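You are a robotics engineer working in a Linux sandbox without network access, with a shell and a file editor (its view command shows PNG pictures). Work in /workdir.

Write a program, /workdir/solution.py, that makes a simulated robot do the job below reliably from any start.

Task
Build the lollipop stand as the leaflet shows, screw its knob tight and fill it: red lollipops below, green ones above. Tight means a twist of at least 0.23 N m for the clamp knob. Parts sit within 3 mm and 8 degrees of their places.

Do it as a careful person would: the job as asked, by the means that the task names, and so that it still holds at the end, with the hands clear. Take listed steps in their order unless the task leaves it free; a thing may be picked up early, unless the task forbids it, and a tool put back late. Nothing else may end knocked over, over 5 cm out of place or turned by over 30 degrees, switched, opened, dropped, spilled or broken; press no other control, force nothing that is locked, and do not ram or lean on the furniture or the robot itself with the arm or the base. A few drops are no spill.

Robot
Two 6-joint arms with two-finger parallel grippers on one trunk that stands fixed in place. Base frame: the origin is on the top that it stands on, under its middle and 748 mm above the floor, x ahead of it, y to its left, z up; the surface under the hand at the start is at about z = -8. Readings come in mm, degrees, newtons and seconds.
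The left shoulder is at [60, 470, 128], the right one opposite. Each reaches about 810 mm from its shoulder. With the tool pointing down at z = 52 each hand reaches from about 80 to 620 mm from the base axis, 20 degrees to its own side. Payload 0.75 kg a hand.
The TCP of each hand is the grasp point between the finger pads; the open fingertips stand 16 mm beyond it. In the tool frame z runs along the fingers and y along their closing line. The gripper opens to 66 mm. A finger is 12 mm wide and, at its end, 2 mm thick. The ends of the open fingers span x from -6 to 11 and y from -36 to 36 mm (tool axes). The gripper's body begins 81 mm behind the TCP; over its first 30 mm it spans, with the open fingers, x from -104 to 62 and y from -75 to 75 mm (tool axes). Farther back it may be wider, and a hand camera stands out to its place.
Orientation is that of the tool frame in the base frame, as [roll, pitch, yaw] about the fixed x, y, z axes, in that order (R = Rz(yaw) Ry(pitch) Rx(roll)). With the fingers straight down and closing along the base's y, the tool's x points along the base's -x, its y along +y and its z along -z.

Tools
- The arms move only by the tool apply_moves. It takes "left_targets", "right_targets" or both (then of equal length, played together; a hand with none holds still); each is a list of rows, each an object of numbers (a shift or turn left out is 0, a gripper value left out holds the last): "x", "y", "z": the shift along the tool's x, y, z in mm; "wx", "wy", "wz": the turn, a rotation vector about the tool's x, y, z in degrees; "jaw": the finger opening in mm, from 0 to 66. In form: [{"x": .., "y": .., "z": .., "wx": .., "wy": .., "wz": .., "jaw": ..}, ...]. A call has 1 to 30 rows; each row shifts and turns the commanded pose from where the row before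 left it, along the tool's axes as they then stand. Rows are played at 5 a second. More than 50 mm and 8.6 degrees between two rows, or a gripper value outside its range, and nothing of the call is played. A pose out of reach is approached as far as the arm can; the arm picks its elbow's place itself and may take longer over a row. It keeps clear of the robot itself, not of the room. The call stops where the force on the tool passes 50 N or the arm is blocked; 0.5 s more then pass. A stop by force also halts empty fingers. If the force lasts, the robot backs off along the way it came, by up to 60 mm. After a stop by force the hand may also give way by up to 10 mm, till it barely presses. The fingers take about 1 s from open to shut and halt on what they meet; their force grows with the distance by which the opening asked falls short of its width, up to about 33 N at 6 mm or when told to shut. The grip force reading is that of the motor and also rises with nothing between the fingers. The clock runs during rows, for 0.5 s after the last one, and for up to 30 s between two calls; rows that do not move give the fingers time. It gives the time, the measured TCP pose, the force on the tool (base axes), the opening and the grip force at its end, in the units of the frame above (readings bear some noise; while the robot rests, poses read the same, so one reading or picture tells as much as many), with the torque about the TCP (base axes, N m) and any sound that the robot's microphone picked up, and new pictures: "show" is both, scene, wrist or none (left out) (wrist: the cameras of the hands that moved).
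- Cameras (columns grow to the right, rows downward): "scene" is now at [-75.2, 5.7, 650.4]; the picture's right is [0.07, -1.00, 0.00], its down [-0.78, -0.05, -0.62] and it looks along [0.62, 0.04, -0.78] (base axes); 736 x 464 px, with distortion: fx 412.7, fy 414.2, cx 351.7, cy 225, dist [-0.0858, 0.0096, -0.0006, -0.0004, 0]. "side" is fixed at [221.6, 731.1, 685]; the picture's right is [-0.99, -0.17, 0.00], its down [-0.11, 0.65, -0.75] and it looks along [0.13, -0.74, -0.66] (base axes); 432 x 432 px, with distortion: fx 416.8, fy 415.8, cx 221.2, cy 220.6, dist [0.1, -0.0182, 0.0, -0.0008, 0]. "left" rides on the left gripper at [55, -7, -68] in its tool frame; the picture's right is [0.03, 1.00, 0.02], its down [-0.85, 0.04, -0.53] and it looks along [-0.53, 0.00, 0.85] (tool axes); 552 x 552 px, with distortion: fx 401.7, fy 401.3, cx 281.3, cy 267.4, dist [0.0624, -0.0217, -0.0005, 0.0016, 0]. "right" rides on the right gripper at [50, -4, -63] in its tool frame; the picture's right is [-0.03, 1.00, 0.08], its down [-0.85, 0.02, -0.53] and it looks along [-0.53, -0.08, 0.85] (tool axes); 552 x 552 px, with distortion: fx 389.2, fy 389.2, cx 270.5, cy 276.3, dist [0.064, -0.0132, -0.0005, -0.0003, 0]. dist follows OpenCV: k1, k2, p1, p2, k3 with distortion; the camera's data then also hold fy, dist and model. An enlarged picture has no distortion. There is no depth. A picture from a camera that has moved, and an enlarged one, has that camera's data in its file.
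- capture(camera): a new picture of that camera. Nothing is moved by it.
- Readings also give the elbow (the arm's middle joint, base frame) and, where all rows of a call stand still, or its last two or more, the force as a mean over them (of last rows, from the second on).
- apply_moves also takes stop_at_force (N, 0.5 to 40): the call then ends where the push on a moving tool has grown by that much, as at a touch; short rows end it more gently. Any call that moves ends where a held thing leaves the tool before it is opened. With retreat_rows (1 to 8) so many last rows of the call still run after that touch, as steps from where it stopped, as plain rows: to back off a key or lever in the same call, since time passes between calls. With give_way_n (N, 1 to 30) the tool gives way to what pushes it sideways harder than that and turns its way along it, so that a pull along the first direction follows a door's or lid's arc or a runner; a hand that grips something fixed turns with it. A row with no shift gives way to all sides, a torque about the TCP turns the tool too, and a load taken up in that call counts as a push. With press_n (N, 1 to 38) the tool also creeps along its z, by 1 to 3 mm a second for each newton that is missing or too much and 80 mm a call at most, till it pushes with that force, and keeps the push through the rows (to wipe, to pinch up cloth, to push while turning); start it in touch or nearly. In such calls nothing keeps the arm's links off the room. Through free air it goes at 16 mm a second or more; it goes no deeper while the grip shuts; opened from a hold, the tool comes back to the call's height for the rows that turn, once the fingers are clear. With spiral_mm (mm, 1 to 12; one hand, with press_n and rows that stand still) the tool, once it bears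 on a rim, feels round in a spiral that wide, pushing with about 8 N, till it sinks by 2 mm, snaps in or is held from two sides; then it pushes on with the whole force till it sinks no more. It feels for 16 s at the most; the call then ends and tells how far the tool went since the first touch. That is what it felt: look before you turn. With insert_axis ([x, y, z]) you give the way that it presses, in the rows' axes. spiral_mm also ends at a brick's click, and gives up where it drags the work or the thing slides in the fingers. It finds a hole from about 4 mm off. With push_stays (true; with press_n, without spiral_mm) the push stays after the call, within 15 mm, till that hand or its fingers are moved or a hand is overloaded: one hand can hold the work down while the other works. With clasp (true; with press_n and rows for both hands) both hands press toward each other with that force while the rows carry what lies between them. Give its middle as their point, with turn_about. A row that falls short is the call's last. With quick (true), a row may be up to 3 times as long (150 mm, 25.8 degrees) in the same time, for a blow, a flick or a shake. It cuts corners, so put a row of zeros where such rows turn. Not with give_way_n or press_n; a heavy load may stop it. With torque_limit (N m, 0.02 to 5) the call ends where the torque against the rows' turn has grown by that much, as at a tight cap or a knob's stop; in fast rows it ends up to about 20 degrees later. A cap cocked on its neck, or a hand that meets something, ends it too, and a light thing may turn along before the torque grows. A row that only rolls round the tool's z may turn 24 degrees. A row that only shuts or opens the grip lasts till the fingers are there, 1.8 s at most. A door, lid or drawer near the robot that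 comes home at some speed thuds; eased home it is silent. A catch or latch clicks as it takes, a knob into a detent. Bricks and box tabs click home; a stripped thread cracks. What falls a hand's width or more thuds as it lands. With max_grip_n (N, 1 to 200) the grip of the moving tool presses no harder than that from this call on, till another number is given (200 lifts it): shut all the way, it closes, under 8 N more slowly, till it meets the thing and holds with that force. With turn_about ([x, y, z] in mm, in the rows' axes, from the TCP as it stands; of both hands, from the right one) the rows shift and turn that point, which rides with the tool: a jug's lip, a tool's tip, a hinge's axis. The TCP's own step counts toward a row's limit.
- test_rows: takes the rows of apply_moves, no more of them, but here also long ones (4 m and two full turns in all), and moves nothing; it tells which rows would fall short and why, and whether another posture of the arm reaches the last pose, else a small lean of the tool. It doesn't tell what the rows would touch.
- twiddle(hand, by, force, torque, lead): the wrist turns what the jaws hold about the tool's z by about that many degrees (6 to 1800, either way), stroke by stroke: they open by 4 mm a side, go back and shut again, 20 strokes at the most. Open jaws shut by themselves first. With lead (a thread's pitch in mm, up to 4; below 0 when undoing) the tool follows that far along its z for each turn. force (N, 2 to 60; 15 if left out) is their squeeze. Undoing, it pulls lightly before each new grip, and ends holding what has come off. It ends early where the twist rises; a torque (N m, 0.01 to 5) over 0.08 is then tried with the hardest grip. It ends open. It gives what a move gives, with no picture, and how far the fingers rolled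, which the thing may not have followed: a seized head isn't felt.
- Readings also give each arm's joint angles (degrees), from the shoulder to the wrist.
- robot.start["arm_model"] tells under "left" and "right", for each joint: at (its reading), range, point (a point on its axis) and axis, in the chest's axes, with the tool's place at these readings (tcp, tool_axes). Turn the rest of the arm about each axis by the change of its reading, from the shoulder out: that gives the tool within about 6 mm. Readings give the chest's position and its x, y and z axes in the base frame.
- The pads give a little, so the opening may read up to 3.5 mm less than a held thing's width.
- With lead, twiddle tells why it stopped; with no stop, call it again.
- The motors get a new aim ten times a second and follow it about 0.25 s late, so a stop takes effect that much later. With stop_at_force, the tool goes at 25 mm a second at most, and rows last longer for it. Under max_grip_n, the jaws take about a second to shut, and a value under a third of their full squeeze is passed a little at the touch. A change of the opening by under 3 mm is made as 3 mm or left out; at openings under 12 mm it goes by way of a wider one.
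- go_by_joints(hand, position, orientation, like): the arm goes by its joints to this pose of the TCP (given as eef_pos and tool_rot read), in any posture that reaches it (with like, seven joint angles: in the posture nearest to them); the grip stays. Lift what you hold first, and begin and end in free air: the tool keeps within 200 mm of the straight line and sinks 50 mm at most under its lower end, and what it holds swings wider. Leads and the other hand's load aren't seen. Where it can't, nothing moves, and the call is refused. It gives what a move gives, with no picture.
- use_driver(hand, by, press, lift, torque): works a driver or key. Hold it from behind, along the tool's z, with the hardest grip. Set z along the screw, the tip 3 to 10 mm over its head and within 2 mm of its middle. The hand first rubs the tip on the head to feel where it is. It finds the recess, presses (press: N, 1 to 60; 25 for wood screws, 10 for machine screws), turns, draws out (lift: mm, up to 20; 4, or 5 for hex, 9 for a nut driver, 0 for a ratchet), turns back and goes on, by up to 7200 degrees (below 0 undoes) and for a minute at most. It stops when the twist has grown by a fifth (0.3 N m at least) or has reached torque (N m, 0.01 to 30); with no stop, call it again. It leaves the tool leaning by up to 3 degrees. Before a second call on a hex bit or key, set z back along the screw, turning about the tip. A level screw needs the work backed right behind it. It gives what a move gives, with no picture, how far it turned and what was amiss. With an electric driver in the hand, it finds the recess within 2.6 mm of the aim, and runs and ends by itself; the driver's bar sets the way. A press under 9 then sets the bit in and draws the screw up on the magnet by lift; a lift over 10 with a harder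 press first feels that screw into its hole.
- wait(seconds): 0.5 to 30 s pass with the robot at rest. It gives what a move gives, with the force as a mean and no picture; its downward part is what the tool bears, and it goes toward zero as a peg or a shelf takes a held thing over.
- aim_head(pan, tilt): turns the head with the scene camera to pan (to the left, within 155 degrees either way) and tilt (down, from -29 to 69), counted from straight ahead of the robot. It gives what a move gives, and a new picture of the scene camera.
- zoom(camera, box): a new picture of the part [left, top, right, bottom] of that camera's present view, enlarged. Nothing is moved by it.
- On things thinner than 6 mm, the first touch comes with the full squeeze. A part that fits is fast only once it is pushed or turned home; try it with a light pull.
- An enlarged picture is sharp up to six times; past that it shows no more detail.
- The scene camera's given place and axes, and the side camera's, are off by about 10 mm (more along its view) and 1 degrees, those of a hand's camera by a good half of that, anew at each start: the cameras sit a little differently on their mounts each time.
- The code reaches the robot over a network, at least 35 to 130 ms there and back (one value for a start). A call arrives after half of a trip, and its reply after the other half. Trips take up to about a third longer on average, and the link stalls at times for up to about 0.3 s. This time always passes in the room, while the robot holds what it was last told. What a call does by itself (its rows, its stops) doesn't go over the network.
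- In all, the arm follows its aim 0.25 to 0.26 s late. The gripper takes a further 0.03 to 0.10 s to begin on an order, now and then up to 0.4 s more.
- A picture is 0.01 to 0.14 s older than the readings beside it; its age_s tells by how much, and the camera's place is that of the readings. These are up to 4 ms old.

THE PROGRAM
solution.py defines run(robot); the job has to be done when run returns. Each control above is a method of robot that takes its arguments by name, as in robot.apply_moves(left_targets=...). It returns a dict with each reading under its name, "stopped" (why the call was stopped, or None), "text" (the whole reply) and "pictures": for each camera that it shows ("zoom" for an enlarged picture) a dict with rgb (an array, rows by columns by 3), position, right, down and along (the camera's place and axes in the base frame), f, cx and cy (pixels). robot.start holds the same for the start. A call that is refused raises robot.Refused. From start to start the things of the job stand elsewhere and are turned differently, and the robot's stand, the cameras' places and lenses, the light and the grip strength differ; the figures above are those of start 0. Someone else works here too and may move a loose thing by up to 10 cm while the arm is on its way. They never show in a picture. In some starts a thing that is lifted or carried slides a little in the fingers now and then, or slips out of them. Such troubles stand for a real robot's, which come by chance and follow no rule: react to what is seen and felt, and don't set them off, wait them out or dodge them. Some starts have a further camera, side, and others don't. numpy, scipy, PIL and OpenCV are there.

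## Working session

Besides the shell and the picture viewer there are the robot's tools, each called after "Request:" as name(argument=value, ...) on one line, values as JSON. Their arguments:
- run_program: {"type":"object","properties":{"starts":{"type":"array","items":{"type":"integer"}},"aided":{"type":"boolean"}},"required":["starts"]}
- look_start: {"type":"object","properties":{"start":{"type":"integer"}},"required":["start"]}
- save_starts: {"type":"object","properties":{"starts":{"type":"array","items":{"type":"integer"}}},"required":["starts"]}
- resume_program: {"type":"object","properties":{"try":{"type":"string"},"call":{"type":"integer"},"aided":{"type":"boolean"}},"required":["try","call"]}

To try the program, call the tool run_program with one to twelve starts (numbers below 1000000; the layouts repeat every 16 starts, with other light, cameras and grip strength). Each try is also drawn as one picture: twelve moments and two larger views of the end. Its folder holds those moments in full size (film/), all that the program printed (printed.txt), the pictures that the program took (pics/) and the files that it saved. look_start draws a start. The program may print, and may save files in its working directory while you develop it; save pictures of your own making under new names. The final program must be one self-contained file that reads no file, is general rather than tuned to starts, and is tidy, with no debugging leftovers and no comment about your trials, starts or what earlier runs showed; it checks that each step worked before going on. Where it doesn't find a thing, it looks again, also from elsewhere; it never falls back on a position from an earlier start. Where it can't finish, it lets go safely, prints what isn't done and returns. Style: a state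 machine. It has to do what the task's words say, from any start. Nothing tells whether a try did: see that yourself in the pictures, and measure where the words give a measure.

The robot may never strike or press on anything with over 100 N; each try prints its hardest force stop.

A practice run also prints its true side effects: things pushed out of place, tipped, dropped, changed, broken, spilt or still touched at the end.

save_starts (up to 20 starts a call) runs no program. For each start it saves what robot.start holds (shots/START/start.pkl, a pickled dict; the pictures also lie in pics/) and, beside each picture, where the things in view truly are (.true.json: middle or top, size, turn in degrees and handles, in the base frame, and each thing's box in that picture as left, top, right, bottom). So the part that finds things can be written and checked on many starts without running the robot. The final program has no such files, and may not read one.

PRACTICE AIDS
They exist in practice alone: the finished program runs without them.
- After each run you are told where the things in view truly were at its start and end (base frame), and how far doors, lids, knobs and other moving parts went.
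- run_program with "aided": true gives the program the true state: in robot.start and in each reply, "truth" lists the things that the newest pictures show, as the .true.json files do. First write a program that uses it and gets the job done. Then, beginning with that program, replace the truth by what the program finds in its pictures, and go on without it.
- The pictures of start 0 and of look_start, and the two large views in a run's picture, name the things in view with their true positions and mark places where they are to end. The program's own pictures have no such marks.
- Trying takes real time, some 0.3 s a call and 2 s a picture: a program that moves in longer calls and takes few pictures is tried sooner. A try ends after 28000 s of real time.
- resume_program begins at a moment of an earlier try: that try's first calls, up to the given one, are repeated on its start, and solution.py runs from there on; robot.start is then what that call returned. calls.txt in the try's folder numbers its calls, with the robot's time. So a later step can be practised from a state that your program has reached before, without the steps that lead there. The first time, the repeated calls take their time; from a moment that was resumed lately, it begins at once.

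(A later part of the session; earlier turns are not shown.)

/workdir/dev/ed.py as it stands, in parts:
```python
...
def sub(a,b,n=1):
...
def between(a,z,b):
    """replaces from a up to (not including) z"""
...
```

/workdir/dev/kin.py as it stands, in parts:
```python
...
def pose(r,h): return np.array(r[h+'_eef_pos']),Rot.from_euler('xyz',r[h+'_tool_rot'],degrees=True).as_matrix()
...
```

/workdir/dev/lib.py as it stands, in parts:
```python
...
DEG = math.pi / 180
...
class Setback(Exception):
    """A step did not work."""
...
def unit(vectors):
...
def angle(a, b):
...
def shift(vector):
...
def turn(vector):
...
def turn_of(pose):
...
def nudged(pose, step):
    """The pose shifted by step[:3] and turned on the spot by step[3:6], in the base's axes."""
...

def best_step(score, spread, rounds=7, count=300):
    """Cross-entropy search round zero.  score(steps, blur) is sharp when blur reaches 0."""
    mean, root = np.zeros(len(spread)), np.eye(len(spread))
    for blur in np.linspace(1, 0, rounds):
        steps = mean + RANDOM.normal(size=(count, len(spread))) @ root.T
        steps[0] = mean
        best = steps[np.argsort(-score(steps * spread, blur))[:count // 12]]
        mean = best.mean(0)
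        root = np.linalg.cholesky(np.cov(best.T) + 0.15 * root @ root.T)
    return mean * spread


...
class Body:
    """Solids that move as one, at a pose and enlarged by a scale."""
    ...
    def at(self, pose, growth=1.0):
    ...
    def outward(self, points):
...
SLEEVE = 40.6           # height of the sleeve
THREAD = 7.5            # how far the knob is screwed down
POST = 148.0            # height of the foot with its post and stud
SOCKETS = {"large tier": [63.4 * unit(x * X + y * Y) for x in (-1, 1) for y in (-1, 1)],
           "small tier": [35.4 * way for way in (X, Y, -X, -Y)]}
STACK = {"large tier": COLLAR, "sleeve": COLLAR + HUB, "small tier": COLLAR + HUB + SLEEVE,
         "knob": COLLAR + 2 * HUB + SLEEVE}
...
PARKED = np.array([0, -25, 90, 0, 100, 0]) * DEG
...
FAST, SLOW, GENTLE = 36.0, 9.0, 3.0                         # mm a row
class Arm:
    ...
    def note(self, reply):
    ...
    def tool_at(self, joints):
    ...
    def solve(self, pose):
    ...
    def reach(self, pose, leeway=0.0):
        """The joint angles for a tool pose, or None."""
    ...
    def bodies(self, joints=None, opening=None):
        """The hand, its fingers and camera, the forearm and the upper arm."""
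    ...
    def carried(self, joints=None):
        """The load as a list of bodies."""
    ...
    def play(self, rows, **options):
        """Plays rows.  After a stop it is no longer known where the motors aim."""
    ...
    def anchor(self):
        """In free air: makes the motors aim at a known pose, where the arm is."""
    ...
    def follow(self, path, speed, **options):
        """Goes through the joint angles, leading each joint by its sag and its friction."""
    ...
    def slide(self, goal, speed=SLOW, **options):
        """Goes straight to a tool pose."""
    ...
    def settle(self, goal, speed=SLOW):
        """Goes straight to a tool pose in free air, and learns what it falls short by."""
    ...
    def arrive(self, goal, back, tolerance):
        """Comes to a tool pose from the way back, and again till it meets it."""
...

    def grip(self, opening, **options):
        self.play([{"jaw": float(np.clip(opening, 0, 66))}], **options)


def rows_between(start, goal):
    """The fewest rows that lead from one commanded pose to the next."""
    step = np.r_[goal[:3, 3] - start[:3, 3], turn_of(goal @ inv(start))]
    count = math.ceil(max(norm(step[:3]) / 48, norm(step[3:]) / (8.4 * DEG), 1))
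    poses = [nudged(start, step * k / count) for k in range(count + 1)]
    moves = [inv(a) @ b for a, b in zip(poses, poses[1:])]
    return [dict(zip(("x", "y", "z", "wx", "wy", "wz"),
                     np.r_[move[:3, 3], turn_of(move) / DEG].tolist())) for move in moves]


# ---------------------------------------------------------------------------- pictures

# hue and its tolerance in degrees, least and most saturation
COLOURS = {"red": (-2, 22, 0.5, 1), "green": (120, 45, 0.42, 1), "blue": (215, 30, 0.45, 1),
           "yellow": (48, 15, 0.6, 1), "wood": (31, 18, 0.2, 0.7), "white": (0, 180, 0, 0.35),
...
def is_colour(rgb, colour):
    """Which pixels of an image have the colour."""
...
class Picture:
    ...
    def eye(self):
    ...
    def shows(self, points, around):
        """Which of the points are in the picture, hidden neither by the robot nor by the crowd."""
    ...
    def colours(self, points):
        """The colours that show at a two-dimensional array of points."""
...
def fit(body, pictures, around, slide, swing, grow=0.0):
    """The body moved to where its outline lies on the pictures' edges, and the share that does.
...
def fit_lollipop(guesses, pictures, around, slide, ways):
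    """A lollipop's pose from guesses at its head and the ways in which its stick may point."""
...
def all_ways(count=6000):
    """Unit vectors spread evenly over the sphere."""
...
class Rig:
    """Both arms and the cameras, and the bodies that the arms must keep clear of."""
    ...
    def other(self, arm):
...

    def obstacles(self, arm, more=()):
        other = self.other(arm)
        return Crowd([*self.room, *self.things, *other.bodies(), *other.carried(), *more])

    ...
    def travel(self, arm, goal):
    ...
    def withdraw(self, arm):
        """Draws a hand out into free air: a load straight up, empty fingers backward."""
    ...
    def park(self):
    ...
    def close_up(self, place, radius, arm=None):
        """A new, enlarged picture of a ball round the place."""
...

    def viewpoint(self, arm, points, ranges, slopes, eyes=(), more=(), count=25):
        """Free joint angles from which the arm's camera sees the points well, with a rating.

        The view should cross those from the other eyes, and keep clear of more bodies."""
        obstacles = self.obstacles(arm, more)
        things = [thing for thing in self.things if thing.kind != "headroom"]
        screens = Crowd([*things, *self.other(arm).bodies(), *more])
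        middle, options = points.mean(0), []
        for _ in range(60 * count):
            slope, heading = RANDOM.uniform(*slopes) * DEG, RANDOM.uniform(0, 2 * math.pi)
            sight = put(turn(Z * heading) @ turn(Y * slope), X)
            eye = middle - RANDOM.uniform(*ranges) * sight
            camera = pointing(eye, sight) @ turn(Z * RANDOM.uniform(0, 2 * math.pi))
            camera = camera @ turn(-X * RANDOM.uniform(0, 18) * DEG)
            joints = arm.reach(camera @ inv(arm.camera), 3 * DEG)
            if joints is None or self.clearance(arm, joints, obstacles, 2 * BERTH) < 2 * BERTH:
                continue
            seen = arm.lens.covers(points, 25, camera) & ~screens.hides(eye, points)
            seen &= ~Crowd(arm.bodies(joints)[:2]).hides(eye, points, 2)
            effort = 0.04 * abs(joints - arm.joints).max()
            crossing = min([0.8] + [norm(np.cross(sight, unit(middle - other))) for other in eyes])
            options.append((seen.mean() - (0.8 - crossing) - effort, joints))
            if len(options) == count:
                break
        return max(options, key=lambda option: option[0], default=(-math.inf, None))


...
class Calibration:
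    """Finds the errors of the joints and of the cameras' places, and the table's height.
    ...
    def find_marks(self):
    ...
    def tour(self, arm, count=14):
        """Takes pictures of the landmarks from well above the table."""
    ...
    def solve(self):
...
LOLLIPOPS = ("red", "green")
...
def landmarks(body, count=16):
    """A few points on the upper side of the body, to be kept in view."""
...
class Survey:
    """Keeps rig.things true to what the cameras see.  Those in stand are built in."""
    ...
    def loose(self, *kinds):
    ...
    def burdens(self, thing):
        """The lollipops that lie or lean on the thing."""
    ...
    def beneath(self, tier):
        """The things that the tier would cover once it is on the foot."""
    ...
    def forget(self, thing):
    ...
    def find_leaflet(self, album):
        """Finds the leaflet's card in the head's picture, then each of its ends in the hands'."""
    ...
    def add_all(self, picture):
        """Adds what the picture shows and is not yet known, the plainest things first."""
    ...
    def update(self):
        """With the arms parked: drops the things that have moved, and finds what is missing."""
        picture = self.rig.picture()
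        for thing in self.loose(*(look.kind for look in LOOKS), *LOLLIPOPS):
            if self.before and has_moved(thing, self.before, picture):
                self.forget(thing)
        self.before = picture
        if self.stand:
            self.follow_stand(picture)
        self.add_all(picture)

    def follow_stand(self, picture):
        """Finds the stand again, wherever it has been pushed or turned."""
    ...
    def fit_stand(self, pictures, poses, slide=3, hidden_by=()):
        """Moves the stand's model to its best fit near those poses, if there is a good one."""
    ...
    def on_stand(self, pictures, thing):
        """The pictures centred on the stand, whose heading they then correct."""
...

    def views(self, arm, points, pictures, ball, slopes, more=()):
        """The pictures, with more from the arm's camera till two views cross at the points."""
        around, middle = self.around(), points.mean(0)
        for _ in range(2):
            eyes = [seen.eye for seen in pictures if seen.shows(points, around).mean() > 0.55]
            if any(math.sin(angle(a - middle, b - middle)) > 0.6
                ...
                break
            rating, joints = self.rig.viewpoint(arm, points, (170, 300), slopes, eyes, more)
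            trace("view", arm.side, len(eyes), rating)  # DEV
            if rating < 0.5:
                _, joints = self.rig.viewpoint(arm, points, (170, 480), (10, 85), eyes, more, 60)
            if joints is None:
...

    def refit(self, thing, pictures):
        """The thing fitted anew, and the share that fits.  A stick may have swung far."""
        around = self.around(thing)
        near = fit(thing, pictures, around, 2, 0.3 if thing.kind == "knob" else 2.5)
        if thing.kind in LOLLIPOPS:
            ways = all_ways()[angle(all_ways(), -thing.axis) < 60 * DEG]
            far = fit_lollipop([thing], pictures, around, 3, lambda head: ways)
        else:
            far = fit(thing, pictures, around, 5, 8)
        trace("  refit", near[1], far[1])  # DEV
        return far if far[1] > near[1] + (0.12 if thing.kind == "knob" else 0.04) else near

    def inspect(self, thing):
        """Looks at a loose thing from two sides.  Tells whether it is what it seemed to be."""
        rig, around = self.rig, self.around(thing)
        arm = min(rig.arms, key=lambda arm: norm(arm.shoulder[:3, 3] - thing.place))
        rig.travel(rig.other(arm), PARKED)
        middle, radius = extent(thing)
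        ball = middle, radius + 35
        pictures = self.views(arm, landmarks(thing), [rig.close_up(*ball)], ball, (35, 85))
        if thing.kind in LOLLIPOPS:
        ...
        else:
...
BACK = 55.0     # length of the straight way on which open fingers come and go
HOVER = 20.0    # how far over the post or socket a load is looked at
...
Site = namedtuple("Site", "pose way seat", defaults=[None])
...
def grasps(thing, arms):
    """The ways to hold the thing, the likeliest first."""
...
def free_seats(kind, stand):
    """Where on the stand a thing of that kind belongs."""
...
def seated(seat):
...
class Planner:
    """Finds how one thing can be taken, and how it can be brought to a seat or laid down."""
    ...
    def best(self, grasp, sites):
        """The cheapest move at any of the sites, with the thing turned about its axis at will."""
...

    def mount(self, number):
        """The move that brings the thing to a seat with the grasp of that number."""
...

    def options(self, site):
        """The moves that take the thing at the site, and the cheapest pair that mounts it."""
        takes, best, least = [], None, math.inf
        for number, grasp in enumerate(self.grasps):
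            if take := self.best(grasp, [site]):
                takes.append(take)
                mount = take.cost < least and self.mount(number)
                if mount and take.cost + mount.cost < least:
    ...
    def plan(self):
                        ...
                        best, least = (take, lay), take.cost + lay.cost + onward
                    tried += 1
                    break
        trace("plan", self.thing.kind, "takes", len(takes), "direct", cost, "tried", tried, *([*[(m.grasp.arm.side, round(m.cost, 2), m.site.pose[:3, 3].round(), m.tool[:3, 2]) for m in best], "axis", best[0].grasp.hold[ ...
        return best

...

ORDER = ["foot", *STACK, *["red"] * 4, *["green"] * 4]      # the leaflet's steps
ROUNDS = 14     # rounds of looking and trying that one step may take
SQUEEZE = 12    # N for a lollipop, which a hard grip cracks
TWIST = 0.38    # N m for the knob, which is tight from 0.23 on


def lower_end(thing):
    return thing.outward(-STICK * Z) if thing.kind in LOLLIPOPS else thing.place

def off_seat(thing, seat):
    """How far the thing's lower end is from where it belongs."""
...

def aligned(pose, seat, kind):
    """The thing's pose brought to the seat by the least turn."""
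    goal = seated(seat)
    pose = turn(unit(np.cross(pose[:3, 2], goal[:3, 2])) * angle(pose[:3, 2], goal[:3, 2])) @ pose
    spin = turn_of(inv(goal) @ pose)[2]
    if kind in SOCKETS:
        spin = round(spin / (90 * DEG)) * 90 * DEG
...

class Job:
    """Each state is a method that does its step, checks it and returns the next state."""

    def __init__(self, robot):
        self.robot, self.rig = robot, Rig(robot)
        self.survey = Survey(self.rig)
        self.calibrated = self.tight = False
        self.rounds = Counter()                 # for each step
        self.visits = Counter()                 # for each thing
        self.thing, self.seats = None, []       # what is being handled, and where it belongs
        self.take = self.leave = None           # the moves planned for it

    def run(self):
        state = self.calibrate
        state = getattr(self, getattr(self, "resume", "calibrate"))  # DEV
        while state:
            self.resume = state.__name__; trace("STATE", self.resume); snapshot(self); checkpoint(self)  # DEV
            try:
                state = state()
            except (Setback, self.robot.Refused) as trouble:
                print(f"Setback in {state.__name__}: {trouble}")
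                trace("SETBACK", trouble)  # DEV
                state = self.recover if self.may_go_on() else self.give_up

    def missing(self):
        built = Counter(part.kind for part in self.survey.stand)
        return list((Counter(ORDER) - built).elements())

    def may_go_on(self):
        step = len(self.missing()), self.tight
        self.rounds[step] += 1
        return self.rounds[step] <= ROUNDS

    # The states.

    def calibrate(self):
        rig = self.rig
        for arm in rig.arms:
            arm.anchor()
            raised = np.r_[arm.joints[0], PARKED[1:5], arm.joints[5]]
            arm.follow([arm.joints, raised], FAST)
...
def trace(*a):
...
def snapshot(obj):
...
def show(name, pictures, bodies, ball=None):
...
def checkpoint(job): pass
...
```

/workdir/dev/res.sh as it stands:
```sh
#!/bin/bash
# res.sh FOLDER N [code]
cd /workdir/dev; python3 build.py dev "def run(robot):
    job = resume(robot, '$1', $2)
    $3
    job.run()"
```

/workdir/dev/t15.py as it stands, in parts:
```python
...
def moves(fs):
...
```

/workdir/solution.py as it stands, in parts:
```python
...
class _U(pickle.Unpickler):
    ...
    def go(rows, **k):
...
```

View /workdir/dev/m.png

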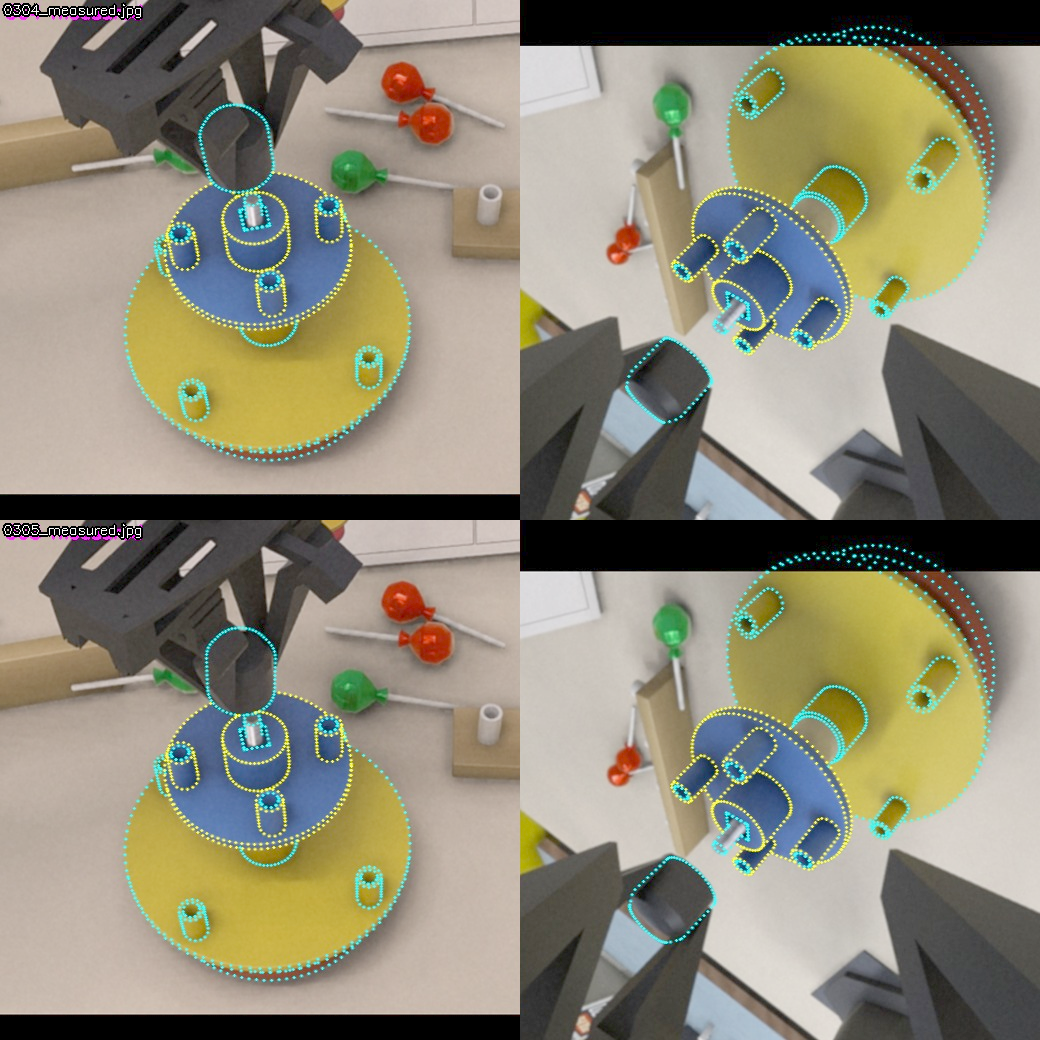

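```bash
cd /workdir/dev; cp -r src old/src_1110; python3 - <<'E'
from ed import *
sub("THREAD = 7.5 ","THREAD = 6.5 ")
between("    def refit(self, thing, pictures):","    def inspect(self, thing):",'''    def refit(self, thing, pictures):
        """The thing fitted anew, and the share that fits.  A stick may have swung far."""
        around = self.around(thing)
        swing = 0 if thing.kind == "knob" else 2.5      # black on black, its tilt does not show
        near = fit(thing, pictures, around, 2.5, swing)
        if thing.kind in LOLLIPOPS:
            ways = all_ways()[angle(all_ways(), -thing.axis) < 60 * DEG]
            far = fit_lollipop([thing], pictures, around, 3, lambda head: ways)
        else:
            far = fit(thing, pictures, around, 5, 3 * swing)
        trace("  refit", near[1], far[1])  # DEV
        found, share = far if far[1] > near[1] + 0.04 else near
        if thing.kind not in SOCKETS:
            found.pose = shift(found.place - thing.place) @ swung(thing.pose, found.axis)
        return found, share

''')
sub('''def best_step(score''','''def swung(pose, axis):
    """The pose with its z brought along the axis by the least turn."""
    return nudged(pose, np.r_[0, 0, 0, unit(np.cross(pose[:3, 2], axis)) * angle(pose[:3, 2], axis)])


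def best_step(score''')
between("    goal = seated(seat)\n    pose = turn(","    if kind in SOCKETS:",'''    goal = seated(seat)
    spin = turn_of(inv(goal) @ swung(pose, goal[:3, 2]))[2]
''')
sub('''    def grip(self, opening, **options):
        self.play([{"jaw": float(np.clip(opening, 0, 66))}], **options)
''','''    def grip(self, opening, **options):
        self.play([{"jaw": float(np.clip(opening, 0, 66))}], **options)

    def holds(self, width):
        return width - 5 < self.opening < width + 2.5

    def press(self, force, turns, **options):
        """Rolls by those degrees, row by row, while it presses.  Tells whether it got through."""
        self.command = None
        rows = {self.side + "_targets": [{"wz": degrees} for degrees in turns]}
        self.note(self.robot.apply_moves(**rows, press_n=force, **options))
        return not self.reply["stopped"]

    @property
    def twist(self):
        """The torque against a roll to the right, with the wrist's own friction, in N m."""
        return -self.tool_at(self.read)[:3, 2] @ self.reply[self.side + "_ft_torque"]
''')
sub('''        self.add_all(picture)

    def follow_stand''','''        for lollipop in self.built("red") + self.built("green"):
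            points = lollipop.place + 6 * all_ways(40)
            if (picture.shows(points, self.around(lollipop)).all()
                    and not is_colour(picture.colours(points[None]), lollipop.kind).any()):
                self.forget(lollipop)
        self.add_all(picture)

    def search(self, kind):
        """Looks round the stand and all over the table with the hands' cameras, till one shows."""
        rig = self.rig
        targets = [(foot.outward(55 * way), (20, 35))
                   for foot in self.stand[:1] for way in (X, Y, -X, -Y)]
        targets += [(np.array([x, y, rig.level]), (45, 88))
                    for y in (330, 110, -110, -330) for x in (480, 310, 130)]
        for place, slopes in targets:
            arm = rig.nearest(place)
            rig.travel(rig.other(arm), PARKED)
            points = place + 15 * Z + all_ways(20) * (1, 1, 0) * slopes[0]
            _, joints = rig.viewpoint(arm, points, (280, 420), slopes)
            if joints is not None:
                rig.travel(arm, joints)
                self.add_all(rig.picture(arm))
            if self.loose(kind):
                return True
        self.phantoms = []
        return False

    def follow_stand''')
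sub('''        arm = min(rig.arms, key=lambda arm: norm(arm.shoulder[:3, 3] - thing.place))
''','''        arm = rig.nearest(thing.place)
''')
sub('''    def obstacles(self, arm, more=()):''','''    def nearest(self, place):
        return min(self.arms, key=lambda arm: norm(arm.shoulder[:3, 3] - place))

    def obstacles(self, arm, more=()):''')
# planner
between("    def mount(self, number):","    def options(self, site):",'''    def mount(self, grasp):
        """The move that brings the thing to a seat with that grasp, or None."""
        serves = grasp.width == self.grasps[0].width
        screws = self.thing.kind != "knob" or grasp.hold[2, 2] < -0.999
        if id(grasp) not in self.mounts:
            self.mounts[id(grasp)] = self.best(grasp, self.goals) if serves and screws else None
        return self.mounts[id(grasp)]

''')
sub("        for number, grasp in enumerate(self.grasps):","        for grasp in self.grasps:")
sub("self.mount(number)","self.mount(grasp)")
sub('''                    tried += 1
                    break
''','''                    tried += 1
                    break
            tried += 0.25
''')
between("ORDER = [","def lower_end",'''ORDER = ["foot", *STACK, *["red"] * 4, *["green"] * 4]      # the leaflet's steps
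ROUNDS = 16     # rounds of looking and trying that one step may take
SQUEEZE = 12    # N for a lollipop, which a hard grip cracks
STROKE = 300    # degrees by which the knob is turned with one grip
TIGHT = 0.23    # N m that the task asks for; the knob gets twice that


''')
between("class Job:","def run(robot):",'''class Job:
    """Each state is a method that does its step, checks it and returns the next state."""

    def __init__(self, robot):
        self.robot, self.rig = robot, Rig(robot)
        self.survey = Survey(self.rig)
        self.calibrated = self.tight = False
        self.rounds = Counter()                 # for each step
        self.visits = Counter()                 # for each thing
        self.thing, self.seats = None, []       # what is being handled, and where it belongs
        self.take = self.leave = None           # the moves planned for it
        self.tries = 0                          # to mount it as it is held
        self.strokes = []                       # the twist read after each free stroke of the knob

    def run(self):
        state = self.calibrate
        state = getattr(self, getattr(self, "resume", "calibrate"))  # DEV
        while state:
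            self.resume = state.__name__; trace("STATE", self.resume); snapshot(self); checkpoint(self)  # DEV
            try:
                state = state()
            except (Setback, self.robot.Refused) as trouble:
                print(f"Setback in {state.__name__}: {trouble}")
                trace("SETBACK", trouble)  # DEV
                state = self.recover if self.may_go_on() else self.give_up

    def missing(self):
        built = Counter(part.kind for part in self.survey.stand)
        return list((Counter(ORDER) - built).elements())

    def may_go_on(self):
        step = len(self.missing()), self.tight
        self.rounds[step] += 1
        return self.rounds[step] <= ROUNDS

    # The states.

    def calibrate(self):
        """Raises the arms, and finds out where they and the cameras truly are."""
        rig = self.rig
        for arm in rig.arms:
            arm.anchor()
            raised = np.r_[arm.joints[0], PARKED[1:5], arm.joints[5]]
            arm.follow([arm.joints, raised], FAST)
            arm.follow([raised, PARKED], FAST)
        rig.things = [Body("headroom", np.eye(4))]
        calibration = Calibration(rig)
        calibration.find_marks()
        for arm in rig.arms:
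            calibration.tour(arm)
        calibration.solve()
        rig.things = []
        self.survey.find_leaflet(calibration.album)
        self.calibrated = True
        return self.look

    def look(self):
        """Brings the model of the table up to date."""
        self.rig.park()
        self.survey.update()
        return self.choose if self.may_go_on() else self.give_up

    def choose(self):
        """Picks the thing for the next step, or one that must first get out of its way."""
        survey = self.survey
        if self.leave and self.arm.load:
            return self.replan
        if survey.built("knob") and not self.tight:
            return self.screw
        if not self.missing():
            return self.finish
        kind = self.missing()[0]
        if not survey.loose(kind):
            return self.search
        self.thing = min(survey.loose(kind),
                         key=lambda thing: self.visits[thing] + len(survey.burdens(thing)))
        self.seats = free_seats(kind, survey.stand) if survey.stand else []
        in_the_way = survey.burdens(self.thing) if survey.stand else []
        if kind == "large tier":
            in_the_way += survey.beneath(self.thing)
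        if in_the_way := [thing for thing in in_the_way if self.visits[thing] < 2]:
            self.thing, self.seats = in_the_way[0], []
        return self.inspect

    def search(self):
        """Looks from elsewhere for a thing that the head does not see."""
        kind = self.missing()[0]
        if not self.survey.search(kind):
            raise Setback(f"no {kind} is to be found")
        return self.choose

    def inspect(self):
        """Takes a close look at the chosen thing, and plans its moves."""
        thing = self.thing
        self.visits[thing] += 1
        if not self.survey.inspect(thing):
            return self.look
        if thing.kind == "foot":
            self.survey.stand.append(thing)
            return self.choose
        plan = Planner(self.rig, thing, self.seats).plan()
        if plan is None:
            raise Setback(f"no hand can take the {thing.kind} where it lies")
        self.take, self.leave = plan
        return self.pick

    def pick(self):
        """Takes the thing if it is still there, and lifts it."""
        rig, thing, take = self.rig, self.thing, self.take
        arm, hold, width = take.grasp
        rig.travel(rig.other(arm), PARKED)
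        arm.grip(take.opening)
        rig.travel(arm, arm.reach(take.tool @ shift(-BACK * Z)))
        picture = rig.picture(arm)
        found, share = fit(thing.at(take.site.pose), [picture], self.survey.around(thing),
                           (1.5, 1.5, 0), 0)
        trace("pre-grasp", found.place - thing.place, share)  # DEV
        show("pregrasp", [picture], [found])  # DEV
        if share < 0.3:
            self.survey.forget(thing)
            raise Setback(f"the {thing.kind} is no longer where it was")
        arm.arrive(found.pose @ inv(hold), -take.tool[:3, 2], 1.0)
        arm.grip(0, max_grip_n=SQUEEZE if thing.kind in LOLLIPOPS else 200)
        trace("grip", arm.opening, width, arm.reply[arm.side + "_finger_force"])  # DEV
        if not arm.holds(width):
            arm.grip(take.opening)
            raise Setback(f"the fingers did not close on the {thing.kind}")
        miss = (inv(arm.tool) @ found.pose @ inv(hold))[:3, 3]
        arm.load, arm.hold, self.tries = thing, shift(miss * (1, 0, 1)) @ hold, 0
        self.survey.forget(thing)
        gripped = arm.tool
        for step in take.site.way:
            arm.slide(shift(step) @ gripped)
        return self.aim if self.leave.site.seat else self.lay

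    def replan(self):
        """Finds a new way to mount what is held or, failing that, to lay it down."""
        self.rig.travel(self.rig.other(self.arm), PARKED)
        planner = Planner(self.rig, self.thing, self.seats)
        grasp = self.leave.grasp._replace(hold=self.arm.hold)
        self.tries += 1
        leave = (self.tries < 4 and planner.mount(grasp)) or planner.lay(grasp)
        if leave is None:
            raise Setback(f"there is no place to lay the {self.thing.kind} down")
        self.leave = leave
        return self.aim if leave.site.seat else self.lay

    def lay(self):
        """Lays the load on the table."""
        leave, arm = self.leave, self.arm
        tool = leave.site.pose @ inv(arm.hold)
        self.rig.travel(arm, arm.reach(shift(leave.site.way[-1]) @ leave.tool))
        arm.settle(shift(10 * Z) @ tool)
        arm.slide(tool, GENTLE)
        self.let_go()
        return self.look

    def aim(self):
        """Holds the load over its seat, and measures from two sides how it sits in the fingers."""
        rig, arm, leave = self.rig, self.arm, self.leave
        rig.travel(arm, arm.reach(shift(leave.site.way[-1]) @ leave.tool))
        arm.hold = inv(arm.tool) @ self.measured(arm.carried()[0]).pose
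        as_planned = norm(turn_of(self.seated_tool() @ inv(leave.tool))) < 7 * DEG
        return self.insert if as_planned else self.replan

    def insert(self):
        """Lowers the load to its seat, and checks that it is there before it is let go."""
        arm, seat = self.arm, self.leave.site.seat
        for _ in range(3):
            arm.arrive(shift((seat.depth + 5) * Z) @ self.seated_tool(), Z, 0.7)
            held = arm.carried()[0]
            pictures = self.survey.on_stand(self.glance(), held)
            found, share = fit(held, pictures, self.survey.around(), 0.7, 0.5)
            trace("glance", found.place - held.place, turn_of(found.pose @ inv(held.pose)) / DEG, share, "off", off_seat(found, seat))  # DEV
            if share < 0.35:
                return self.again("has slid in the fingers")
            arm.hold = inv(arm.tool) @ found.pose
            if norm(off_seat(found, seat)[:2]) < 0.8:
                break
        tool = self.seated_tool()
        rest = THREAD * self.thing.scale if self.thing.kind == "knob" else 0
        for height in np.linspace(seat.depth, rest - 2, math.ceil(seat.depth / 10) + 1)[1:]:
            goal = shift(height * Z) @ tool
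            arm.slide(goal, GENTLE)
            trace("down", height, arm.tool[:3, 3] - goal[:3, 3], turn_of(arm.tool @ inv(tool)) / DEG, arm.reply[arm.side + "_force"], arm.opening)  # DEV
            if not self.work_in(goal, 3.5 + max(rest - height, 0)):
                break
        found = self.measured(arm.carried()[0])
        arm.hold = inv(arm.tool) @ found.pose
        trace("seated", off_seat(found, seat), found.axis)  # DEV
        return self.release if is_home(found, seat) else self.again("did not go home")

    def release(self):
        """Lets go of the load at its seat."""
        self.let_go()
        return self.verify

    def verify(self):
        """Checks that the thing stays in its seat with the hand off it."""
        thing, seat = self.thing, self.leave.site.seat
        thing.pose = self.measured(thing).pose
        trace("mounted", thing.kind, off_seat(thing, seat), thing.axis)  # DEV
        if not is_home(thing, seat):
            site = Site(thing.pose, [(seat.depth + HOVER - off_seat(thing, seat)[2]) * Z])
            _, plan, _ = Planner(self.rig, thing, self.seats).options(site)
            if plan is None or not self.may_go_on():
                raise Setback(f"the {thing.kind} does not sit in its place")
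            self.take, self.leave = plan
            return self.pick
        if thing.kind in STACK:
            thing.pose = aligned(thing.pose, seat, thing.kind)
        self.survey.stand.append(thing)
        return self.look

    def screw(self):
        """Turns the knob by one stroke, pressing on it so that the stand does not turn along."""
        rig, arm, knob = self.rig, self.arm, self.survey.built("knob")[0]

        def tool():
            joints = arm.solve(knob.pose @ shift(24 * Z) @ turn(Y * math.pi))
            if joints is None:
                raise Setback("the knob is out of reach")
            return arm.tool_at(np.r_[joints[:5], -STROKE / 2 * DEG])

        arm.grip(self.leave.opening)
        rig.travel(arm, arm.solve(shift(35 * Z) @ tool()))
        picture = rig.picture(arm)
        if not self.survey.fit_stand([picture], [self.survey.stand[0].pose], 2):
            raise Setback("the stand is no longer where it was")
        show("screw", [picture], self.survey.stand)  # DEV
        arm.arrive(tool(), Z, 1.0)
        arm.grip(0, max_grip_n=200)
        if not arm.holds(self.leave.grasp.width):
            raise Setback("the fingers did not close on the knob")
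        for _ in range(2):
            if not arm.press(10, [0] * 5 + [STROKE / 50] * 25, torque_limit=0.1):
                trace("seat", arm.reply["stopped"], arm.joints[5] / DEG, arm.twist, self.strokes)  # DEV
                return self.tighten
        self.strokes.append(arm.twist)
        trace("stroke", arm.twist, arm.tool[:3, 3] - tool()[:3, 3], arm.reply[arm.side + "_force"])  # DEV
        self.leave_knob()
        if len(self.strokes) > 12:
            raise Setback("the knob turns without getting tight")
        return self.screw

    def tighten(self):
        """Turns the knob on in small steps, till the twist stays well over what is asked."""
        arm, twists = self.arm, []
        friction = np.median(self.strokes) if self.strokes else 0.08
        arm.press(20, [0] * 6, push_stays=True)
        while len(twists) < 20 and (len(twists) < 2 or min(twists[-2:]) < 1.7 * TIGHT):
            arm.press(20, [1, 1, 0, 0], push_stays=True)
            twists.append(arm.twist - friction)
            trace("twist", twists[-1], arm.joints[5] / DEG, arm.tool[:3, 3], arm.opening, arm.reply[arm.side + "_force"])  # DEV
        self.leave_knob()
        if max(twists[-8:]) < 1.25 * TIGHT:
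            raise Setback("the knob is not tight yet")
        print(f"The knob is tight with a twist of {max(twists[-8:]):.2f} N m.")
        self.tight = True
        return self.look

    def recover(self):
        """After a setback: finds out whether the load is still held, and frees the hands."""
        if not self.calibrated:
            return self.calibrate
        if self.leave and self.arm.load and not self.arm.holds(self.leave.grasp.width):
            print(f"The {self.thing.kind} has slipped out of the fingers.")
            seat, lost = self.leave.site.seat, self.arm.carried()[0]
            if seat and norm(off_seat(lost, seat)[:2]) < 5:
                self.arm.hold = inv(self.arm.tool) @ aligned(lost.pose, seat, lost.kind)
                return self.release
            self.arm.load = None
        self.free_hands()
        return self.look

    def finish(self):
        """The job is done, and the arms are parked."""
        print("The stand is built, tight and filled.")

    def give_up(self):
        """Lays down what is held, draws the hands back and tells what is not done."""
        try:
            self.free_hands()
            if self.leave and self.arm.load:
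                self.seats = []
                self.replan()
                self.lay()
            self.rig.park()
        except (Setback, self.robot.Refused) as trouble:
            print(f"Could not clear the hands: {trouble}")
        print("Not done:", ", ".join(self.missing() + ["tightening the knob"] * (not self.tight)))

    # What the states share.

    @property
    def arm(self):
        return self.leave.grasp.arm

    def seated_tool(self):
        """The tool's pose that brings the load to its seat, as it is held now."""
        hold = self.arm.hold
        return aligned(self.leave.tool @ hold, self.leave.site.seat, self.thing.kind) @ inv(hold)

    def scene(self):
        """The middle and the radius of a ball round the stand and a load over it."""
        foot = self.survey.stand[0]
        return foot.outward(105 * Z), 125 * foot.scale

    def glance(self):
        """Pictures of the stand by the head and by the free hand, from where that is."""
        return [self.rig.close_up(*self.scene(), arm) for arm in (None, self.rig.other(self.arm))]

    def measured(self, thing):
        """The thing at its seat or over it, fitted from two sides against the stand."""
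        survey, arm, leave, seat = self.survey, self.arm, self.leave, self.leave.site.seat
        mouth = lower_end(thing.at(seated(seat))) + (seat.depth + 2) * Z
        points = np.vstack([np.linspace(mouth, mouth + 36 * Z, 14),
                            mouth + 12 * np.array([X, Y, -X, -Y]), landmarks(seat.bearer, 6)])
        ghosts = arm.bodies(arm.reach(leave.tool))[2:]
        ghosts += arm.bodies(arm.reach(leave.tool @ shift(-BACK * Z)))[2:]
        pictures = survey.views(self.rig.other(arm), thing, points, self.glance(), self.scene(),
                                (12, 45), ghosts)
        pictures = survey.on_stand(pictures, thing)
        found, share = survey.refit(thing, pictures)
        trace("measured", found.place - thing.place, turn_of(found.pose @ inv(thing.pose)) / DEG if thing.kind not in LOLLIPOPS else found.axis, len(pictures), share)  # DEV
        show("measured", pictures, [found, *survey.stand])  # DEV
        if share < 0.33:
            survey.forget(thing)
            raise Setback(f"the {thing.kind} is not to be seen at its seat")
        return found

    def work_in(self, goal, lag):
        """Where the load has stuck on its way down, stirs it lightly.  Tells whether it went."""
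        arm = self.arm
        for radius in (1.5, 2.5):
            if arm.tool[2, 3] - goal[2, 3] < lag:
                break
            twist = 3 * radius * DEG if self.thing.kind in SOCKETS else 0
            load = goal @ arm.hold
            poses = [nudged(load, np.r_[radius * math.cos(phase), radius * math.sin(phase), 0,
                                        0, 0, twist * math.sin(phase)]) @ inv(arm.hold)
                     for phase in np.arange(0, 361, 45) * DEG]
            path = [arm.reach(pose, -3 * DEG) for pose in (goal, *poses, goal)]
            arm.follow([joints for joints in path if joints is not None], GENTLE)
            trace("stirred", radius, arm.tool[:3, 3] - goal[:3, 3])  # DEV
        return arm.tool[2, 3] - goal[2, 3] < lag

    def again(self, why):
        """Lifts the load off its seat for another try."""
        print(f"The {self.thing.kind} {why}.")
        seat = self.leave.site.seat
        rise = seat.depth + HOVER - off_seat(self.arm.carried()[0], seat)[2]
        self.arm.slide(shift(rise * Z) @ self.arm.tool)
        return self.replan

    def let_go(self):
        arm = self.arm
        arm.load.pose = arm.carried()[0].pose
        self.rig.things.append(arm.load)
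        arm.load = None
        arm.grip(self.leave.opening)
        self.rig.withdraw(arm)

    def leave_knob(self):
        """Eases the push first, as the hand would else drop when the fingers open."""
        self.arm.press(1, [0] * 12)
        trace("eased", self.arm.tool[:3, 3], self.arm.reply[self.arm.side + "_force"], self.arm.twist)  # DEV
        self.arm.grip(self.leave.opening)
        trace("opened", self.arm.tool[:3, 3], self.arm.reply[self.arm.side + "_force"])  # DEV
        self.rig.withdraw(self.arm)

    def free_hands(self):
        for arm in self.rig.arms:
            if not arm.load and arm.reply[arm.side + "_finger_force"] > 3:
                arm.grip(arm.opening + 10)
            self.rig.withdraw(arm)


''')
sub('''def aligned(pose, seat, kind):''','''def is_home(thing, seat):
    miss, rest = off_seat(thing, seat), THREAD if thing.kind == "knob" else 0
    return norm(miss[:2]) < 4 and miss[2] < rest + 4 and angle(thing.axis, Z) < 9 * DEG


def aligned(pose, seat, kind):''')
sub('''    def views(self, arm, points, pictures, ball, slopes, more=()):
        """The pictures, with more from the arm's camera till two views cross at the points."""
        around, middle = self.around(), points.mean(0)''','''    def views(self, arm, thing, points, pictures, ball, slopes, more=()):
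        """The pictures, with more from the arm's camera till two views cross at the points."""
        around, middle = self.around(thing), points.mean(0)''')
sub('''self.rig.viewpoint(arm, points, (170, 300), slopes, eyes, more)''','''self.rig.viewpoint(arm, points, (170, 300), slopes, eyes, more, thing)''')
sub('''self.rig.viewpoint(arm, points, (170, 480), (10, 85), eyes, more, 60)''','''self.rig.viewpoint(arm, points, (170, 480), (10, 85), eyes, more, thing, 60)''')
sub('''self.views(arm, landmarks(thing), [rig''','''self.views(arm, thing, landmarks(thing), [rig''')
sub('''eyes=(), more=(), count=25):''','''eyes=(), more=(), subject=None, count=25):''')
sub('''if thing.kind != "headroom"]''','''if thing.kind != "headroom" and thing is not subject]''')
E
./res.sh 013_start4 290 'job.strokes=[]; job.tries=0'
```

```text
2151 lines
```

Request:
resume_program(try="013_start4", call=290, aided=true)

```text
start 4: the program ran to its end; ended at 1625 s after 568 calls; force stops 0; side effects: none; picture: runs/017_start4/film.png
truly, at the start (base frame, mm): large tier middle [117.0, 250.0, 11.0], turned -70.0 degrees; small tier middle [213.0, -91.0, 11.0], turned 152.0 degrees; spacer sleeve middle [438.0, -171.0, 18.0], turned -178.0 degrees; red lollipop middle [477.0, 284.0, 6.0], turned 153.0 degrees; green lollipop middle [421.0, 144.0, 10.0], turned 10.0 degrees; green lollipop middle [328.0, 277.0, 6.0], turned 33.0 degrees; red lollipop middle [476.0, 335.0, 6.0], turned 113.0 degrees; green lollipop middle [410.0, -13.0, 6.0], turned 151.0 degrees; red lollipop middle [473.0, -42.0, 6.0], turned 133.0 degrees; green lollipop middle [266.0, -251.0, 6.0], turned -66.0 degrees; red lollipop middle [459.0, -7.0, 6.0], turned -171.0 degrees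; clamp knob middle [197.0, -290.0, 11.0], turned 77.0 degrees; lollipop stand foot middle [285.0, 59.0, 74.0], turned -79.0 degrees; lollipop holder middle [375.0, -149.0, 16.0], turned -92.0 degrees; leaflet middle [634.0, -51.0, 140.0], turned -83.0 degrees; lollipop holder middle [417.0, 262.0, 19.0], turned -77.0 degrees
truly, at the end (base frame, mm): large tier middle [287.0, 58.0, 51.0], turned 10.0 degrees; small tier middle [287.0, 58.0, 120.0], turned 101.0 degrees; spacer sleeve middle [287.0, 57.0, 86.0], turned 85.0 degrees; red lollipop middle [324.0, 111.0, 84.0], turned -124.0 degrees; green lollipop middle [324.0, 66.0, 154.0], turned -85.0 degrees; green lollipop middle [281.0, 93.0, 154.0], turned -137.0 degrees; red lollipop middle [235.0, 95.0, 84.0], turned -17.0 degrees; green lollipop middle [293.0, 22.0, 154.0], turned -14.0 degrees; red lollipop middle [339.0, 20.0, 84.0], turned -177.0 degrees; green lollipop middle [251.0, 53.0, 154.0], turned 27.0 degrees; red lollipop middle [250.0, 6.0, 84.0], turned 23.0 degrees; clamp knob middle [287.0, 58.0, 148.0], turned 23.0 degrees; lollipop holder middle [417.0, 262.0, 19.0], turned -77.0 degrees
The knob is tight with a twist of 0.43 N m.
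The stand is built, tight and filled.
```

```bash
cd /workdir/runs/017_start4; cat printed.txt | cut -c1-300; grep -v -e arrive -e " stand " -e refit trace.txt | cut -c1-200 | head -120
```

```text
The knob is tight with a twist of 0.43 N m.
The stand is built, tight and filled.
[290 t0 c1] STATE pick
[294 t449 c1] pre-grasp [-0.24 -0.19  0.  ] 0.66
[297 t455 c1] grip 29.70 30.40 32.70
[298 t457 c1] STATE aim
[302 t462 c1] view right 1 0.78
[304 t467 c2] measured [ 0.12  1.23 -0.6 ] [ 0.  0. -0.] 2 0.58
[304 t467 c2] STATE insert
[312 t477 c3] glance [ 0.11  0.1  -0.17] [ 0.03  0.01 -0.  ] 0.38 off [ 0.61 -0.19 21.3 ]
[313 t480 c3] down 10.14 [-0.52 -0.31 -0.94] [-0.13 -0.16 -0.1 ] [1.3, -1.0, 3.1] 29.50
[314 t482 c3] down 4.67 [-0.61 -0.51  3.23] [-0.21 -0.11 -0.1 ] [2.4, -5.4, 14.7] 29.50
[316 t482 c3] view right 1 0.61
[318 t486 c4] measured [ 1.04 -2.32 -2.49] [-0.  0. -0.] 3 0.43
[318 t486 c4] seated [ 0.46 -2.89  5.42] [-0.  0.  1.]
[318 t486 c4] STATE release
[320 t490 c4] STATE verify
[322 t490 c4] measured [-0.69  2.76  0.75] [ 0.  0. -0.] 2 0.52
[322 t490 c5] mounted knob [-0.19 -0.13  6.17] [-0.  0.  1.]
[322 t490 c5] STATE look
[326 t500 c5] STATE choose
[326 t500 c5] STATE screw
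[338 t532 c5] stroke 0.04 [ 0.15 -0.13 -1.01] [-2.0, 3.3, 15.3]
[339 t535 c5] eased [288.08  59.78 155.36] [-1.6, 3.5, 7.4] 0.00
[340 t537 c5] opened [287.98  59.78 155.36] [-1.5, 2.1, -0.9]
[341 t539 c5] STATE screw
[351 t571 c6] stroke 0.07 [-1.08  0.41 -3.82] [-0.1, 1.4, 15.7]
[352 t574 c6] eased [286.57  60.58 152.45] [-5.4, 8.1, 3.5] 0.02
[353 t576 c6] opened [287.17  61.08 152.45] [-0.8, 2.5, -1.5]
[354 t578 c6] STATE screw
[365 t611 c6] stroke 0.06 [ 0.29  0.29 -0.81] [-1.6, 3.6, 13.0]
[366 t614 c6] eased [288.28  59.68 155.56] [-4.1, 7.0, 5.4] 0.05
[367 t616 c6] opened [288.28  59.68 155.56] [-1.0, 2.4, -0.7]
[368 t618 c6] STATE screw
[379 t651 c7] stroke 0.09 [ 0.64 -0.07 -1.51] [0.2, -0.6, 16.7]
[380 t654 c7] eased [288.69  59.28 154.86] [0.9, 0.1, 8.2] 0.02
[381 t656 c7] opened [288.69  59.28 154.86] [-1.0, 2.0, -1.6]
[382 t658 c7] STATE screw
[397 t698 c7] stroke 0.01 [ 0.03  0.2  -2.32] [2.1, -3.0, 11.6]
[398 t701 c7] eased [288.29  59.48 154.07] [0.2, -0.6, 6.5] -0.00
[399 t702 c7] opened [288.19  59.58 154.07] [-1.2, 1.6, -0.9]
[400 t704 c7] STATE screw
[411 t738 c8] stroke 0.04 [ 0.11  0.2  -1.91] [-0.3, 1.0, 12.4]
[412 t741 c8] eased [288.69  59.58 154.47] [-2.3, 4.6, 3.5] 0.04
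[413 t742 c8] opened [288.59  59.68 154.47] [-1.5, 2.4, -2.6]
[414 t744 c8] STATE screw
[425 t771 c8] seat stopped in row 23 (left hand): the torque grew by the amount asked; the commanded pose is now the measured one -50.60 -0.22 [(0.03907406889181728), (0.0687218881297055), (0.05967789
[425 t771 c8] STATE tighten
[427 t774 c8] twist 0.13 -51.07 [287.17  60.   154.2 ] 29.80 [-2.5, 3.3, 23.0]
[428 t776 c8] twist 0.17 -48.95 [287.17  60.   154.2 ] 29.80 [-2.0, 2.6, 25.2]
[429 t777 c8] twist 0.25 -47.41 [287.27  60.   154.21] 29.80 [-2.1, 3.9, 22.7]
[430 t778 c8] twist 0.22 -45.79 [287.27  60.   154.21] 29.80 [-2.0, 2.2, 24.6]
[431 t780 c8] twist 0.33 -44.00 [287.27  60.1  154.21] 29.80 [-2.0, 0.5, 24.4]
[432 t781 c8] twist 0.35 -42.27 [287.37  60.1  154.21] 29.80 [-8.4, 13.9, 18.1]
[433 t783 c8] twist 0.38 -40.30 [287.78  59.91 154.22] 29.80 [-5.1, 7.9, 26.3]
[434 t784 c8] twist 0.42 -38.66 [288.38  59.71 154.12] 29.80 [-4.5, 6.9, 21.7]
[435 t785 c8] twist 0.43 -36.59 [288.79  59.51 154.13] 29.80 [-3.8, 3.4, 25.1]
[436 t788 c8] eased [288.89  59.39 154.1 ] [-3.9, 6.2, 3.8] 0.35
[437 t790 c8] opened [288.89  59.39 154.1 ] [-0.8, 0.9, -1.6]
[438 t792 c8] STATE look
[443 t798 c8] STATE choose
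[443 t798 c8] STATE inspect
[444 t798 c9] view left 1 0.97
[446 t802 c9] inspect red [478.8  314.55  10.29] [-1.58 -1.07  1.9 ] [-0.01  0.98  0.19] 1.17 74.45 0.67
[446 t802 c10] plan red takes 24 direct 0.20 tried 0 ('left', (0.16), array([479., 315.,  10.]), array([ 0.15, -0.21, -0.97])) ('left', (0.04), array([327., 114., 110.]), array([-0.79, -0.47, -0.39]))
[446 t802 c10] STATE pick
[449 t806 c10] pre-grasp [ 0.62 -0.53  0.  ] 0.59
[452 t813 c10] grip 24.80 24.65 9.10
[453 t815 c10] STATE aim
[456 t821 c10] view right 1 0.85
[458 t827 c11] measured [ 1.46  2.57 -1.66] [-0.03 -0.04  1.  ] 2 0.67
[458 t827 c11] STATE insert
[462 t832 c12] glance [0.12 0.21 0.14] [ 0.1  -0.04  0.  ] 0.60 off [ 1.02  0.48 26.55]
[468 t840 c12] glance [-0.13  0.05 -0.02] [0.05 0.03 0.  ] 0.59 off [-0.4  -0.42 26.97]
[469 t844 c12] down 13.85 [ 0.84 -0.14 -0.95] [ 0.15  0.   -0.09] [-0.3, 1.3, 3.3] 24.60
[470 t845 c12] down 5.92 [ 0.86  0.07 -0.16] [ 0.08 -0.16 -0.04] [2.6, -1.2, 3.3] 24.50
[471 t848 c12] down -2.00 [ 0.49 -0.82  2.85] [-0.42 -0.1   0.12] [6.4, -2.6, 7.1] 24.40
[473 t848 c13] measured [ 0.06 -0.09 -0.09] [-0.   -0.02  1.  ] 2 0.63
[473 t848 c13] seated [0.6  0.54 0.78] [-0.   -0.02  1.  ]
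[473 t848 c13] STATE release
[475 t852 c13] STATE verify
[477 t852 c14] measured [0.44 0.6  1.2 ] [ 0.01 -0.02  1.  ] 2 0.62
[477 t852 c14] mounted red [0.49 1.2  1.98] [ 0.01 -0.02  1.  ]
[477 t852 c14] STATE look
[482 t864 c15] find green [429.32 117.87   8.38] [ 0.27 -0.96 -0.11] 0.71
[482 t864 c15] STATE choose
[482 t864 c15] STATE inspect
[483 t864 c15] view right 1 0.88
[485 t871 c16] inspect red [487.67 -12.52   7.99] [ 0.11  0.27 -0.4 ] [0.38 0.92 0.14] 2.56 55.27 0.64
[485 t871 c17] plan red takes 3 direct inf tried 1.25 ('right', (0.73), array([488., -13.,   8.]), array([ 0.22,  0.14, -0.97])) ('right', (0.17), array([147., -24.,  10.]), array([ 0.12, -0.22, -0.97
[485 t871 c17] STATE pick
[490 t890 c17] pre-grasp [ 1.14 -0.13  0.  ] 0.59
[497 t902 c17] grip 24.40 24.65 9.40
[498 t904 c17] STATE lay
[504 t922 c17] STATE look
[509 t929 c18] find red [147.45 -21.38   8.3 ] [-0.02 -0.99  0.13] 0.73
[510 t929 c18] find red [453.52 -32.59   8.37] [-0.28 -0.95  0.15] 0.71
[510 t929 c19] STATE choose
[510 t929 c19] STATE inspect
[511 t929 c19] view left 1 0.94
[513 t934 c19] inspect red [496.64 358.58   8.59] [-0.34 -0.28  0.1 ] [0.66 0.73 0.15] 1.78 39.30 0.72
[513 t934 c19] plan red takes 1 direct 0.00 tried 0 ('left', 0.0, array([497., 359.,   9.]), array([-0.41, -0.46, -0.79])) ('left', 0.0, array([237.,  97., 110.]), array([ 0.57, -0.39, -0.72])) axis [
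[513 t934 c19] STATE pick
[516 t938 c19] pre-grasp [-0.06 -1.4   0.  ] 0.72
[519 t946 c19] grip 23.50 24.65 9.50
[520 t948 c19] STATE aim
[524 t955 c20] view right 0 0.95
[526 t960 c20] view right 1 0.64
[529 t969 c21] measured [-0.9   1.95 -0.19] [-0.02 -0.01  1.  ] 3 0.59
[529 t969 c21] STATE insert
[535 t978 c22] glance [-0.06  0.01 -0.16] [-0.03 -0.02  0.  ] 0.61 off [-0.53 -0.21 26.53]
[536 t981 c22] down 13.85 [ 0.53 -0.29  0.04] [ 0.08  0.01 -0.02] [-0.6, -1.2, 4.4] 23.50
[537 t983 c22] down 5.92 [0.39 0.29 0.1 ] [-0.01 -0.02  0.32] [0.8, -1.7, 4.1] 23.50
[538 t985 c22] down -2.00 [ 1.96 -0.92  3.79] [-0.42 -0.45 -0.01] [0.1, 0.3, 8.4] 23.50
[540 t985 c22] view right 1 0.58
[545 t1007 c23] measured [-0.87  0.26  0.49] [ 0.02 -0.    1.  ] 3 0.48
[545 t1007 c23] seated [-0.18 -0.73  2.31] [ 0.02 -0.    1.  ]
[545 t1007 c23] STATE release
[547 t1012 c24] STATE verify
[549 t1012 c24] view right 1 0.74
[552 t1021 c25] measured [ 1.38 -0.15  0.22] [ 0.04 -0.03  1.  ] 3 0.55
[552 t1021 c25] mounted red [-0.62  1.04  2.62] [ 0.04 -0.03  1.  ]
```

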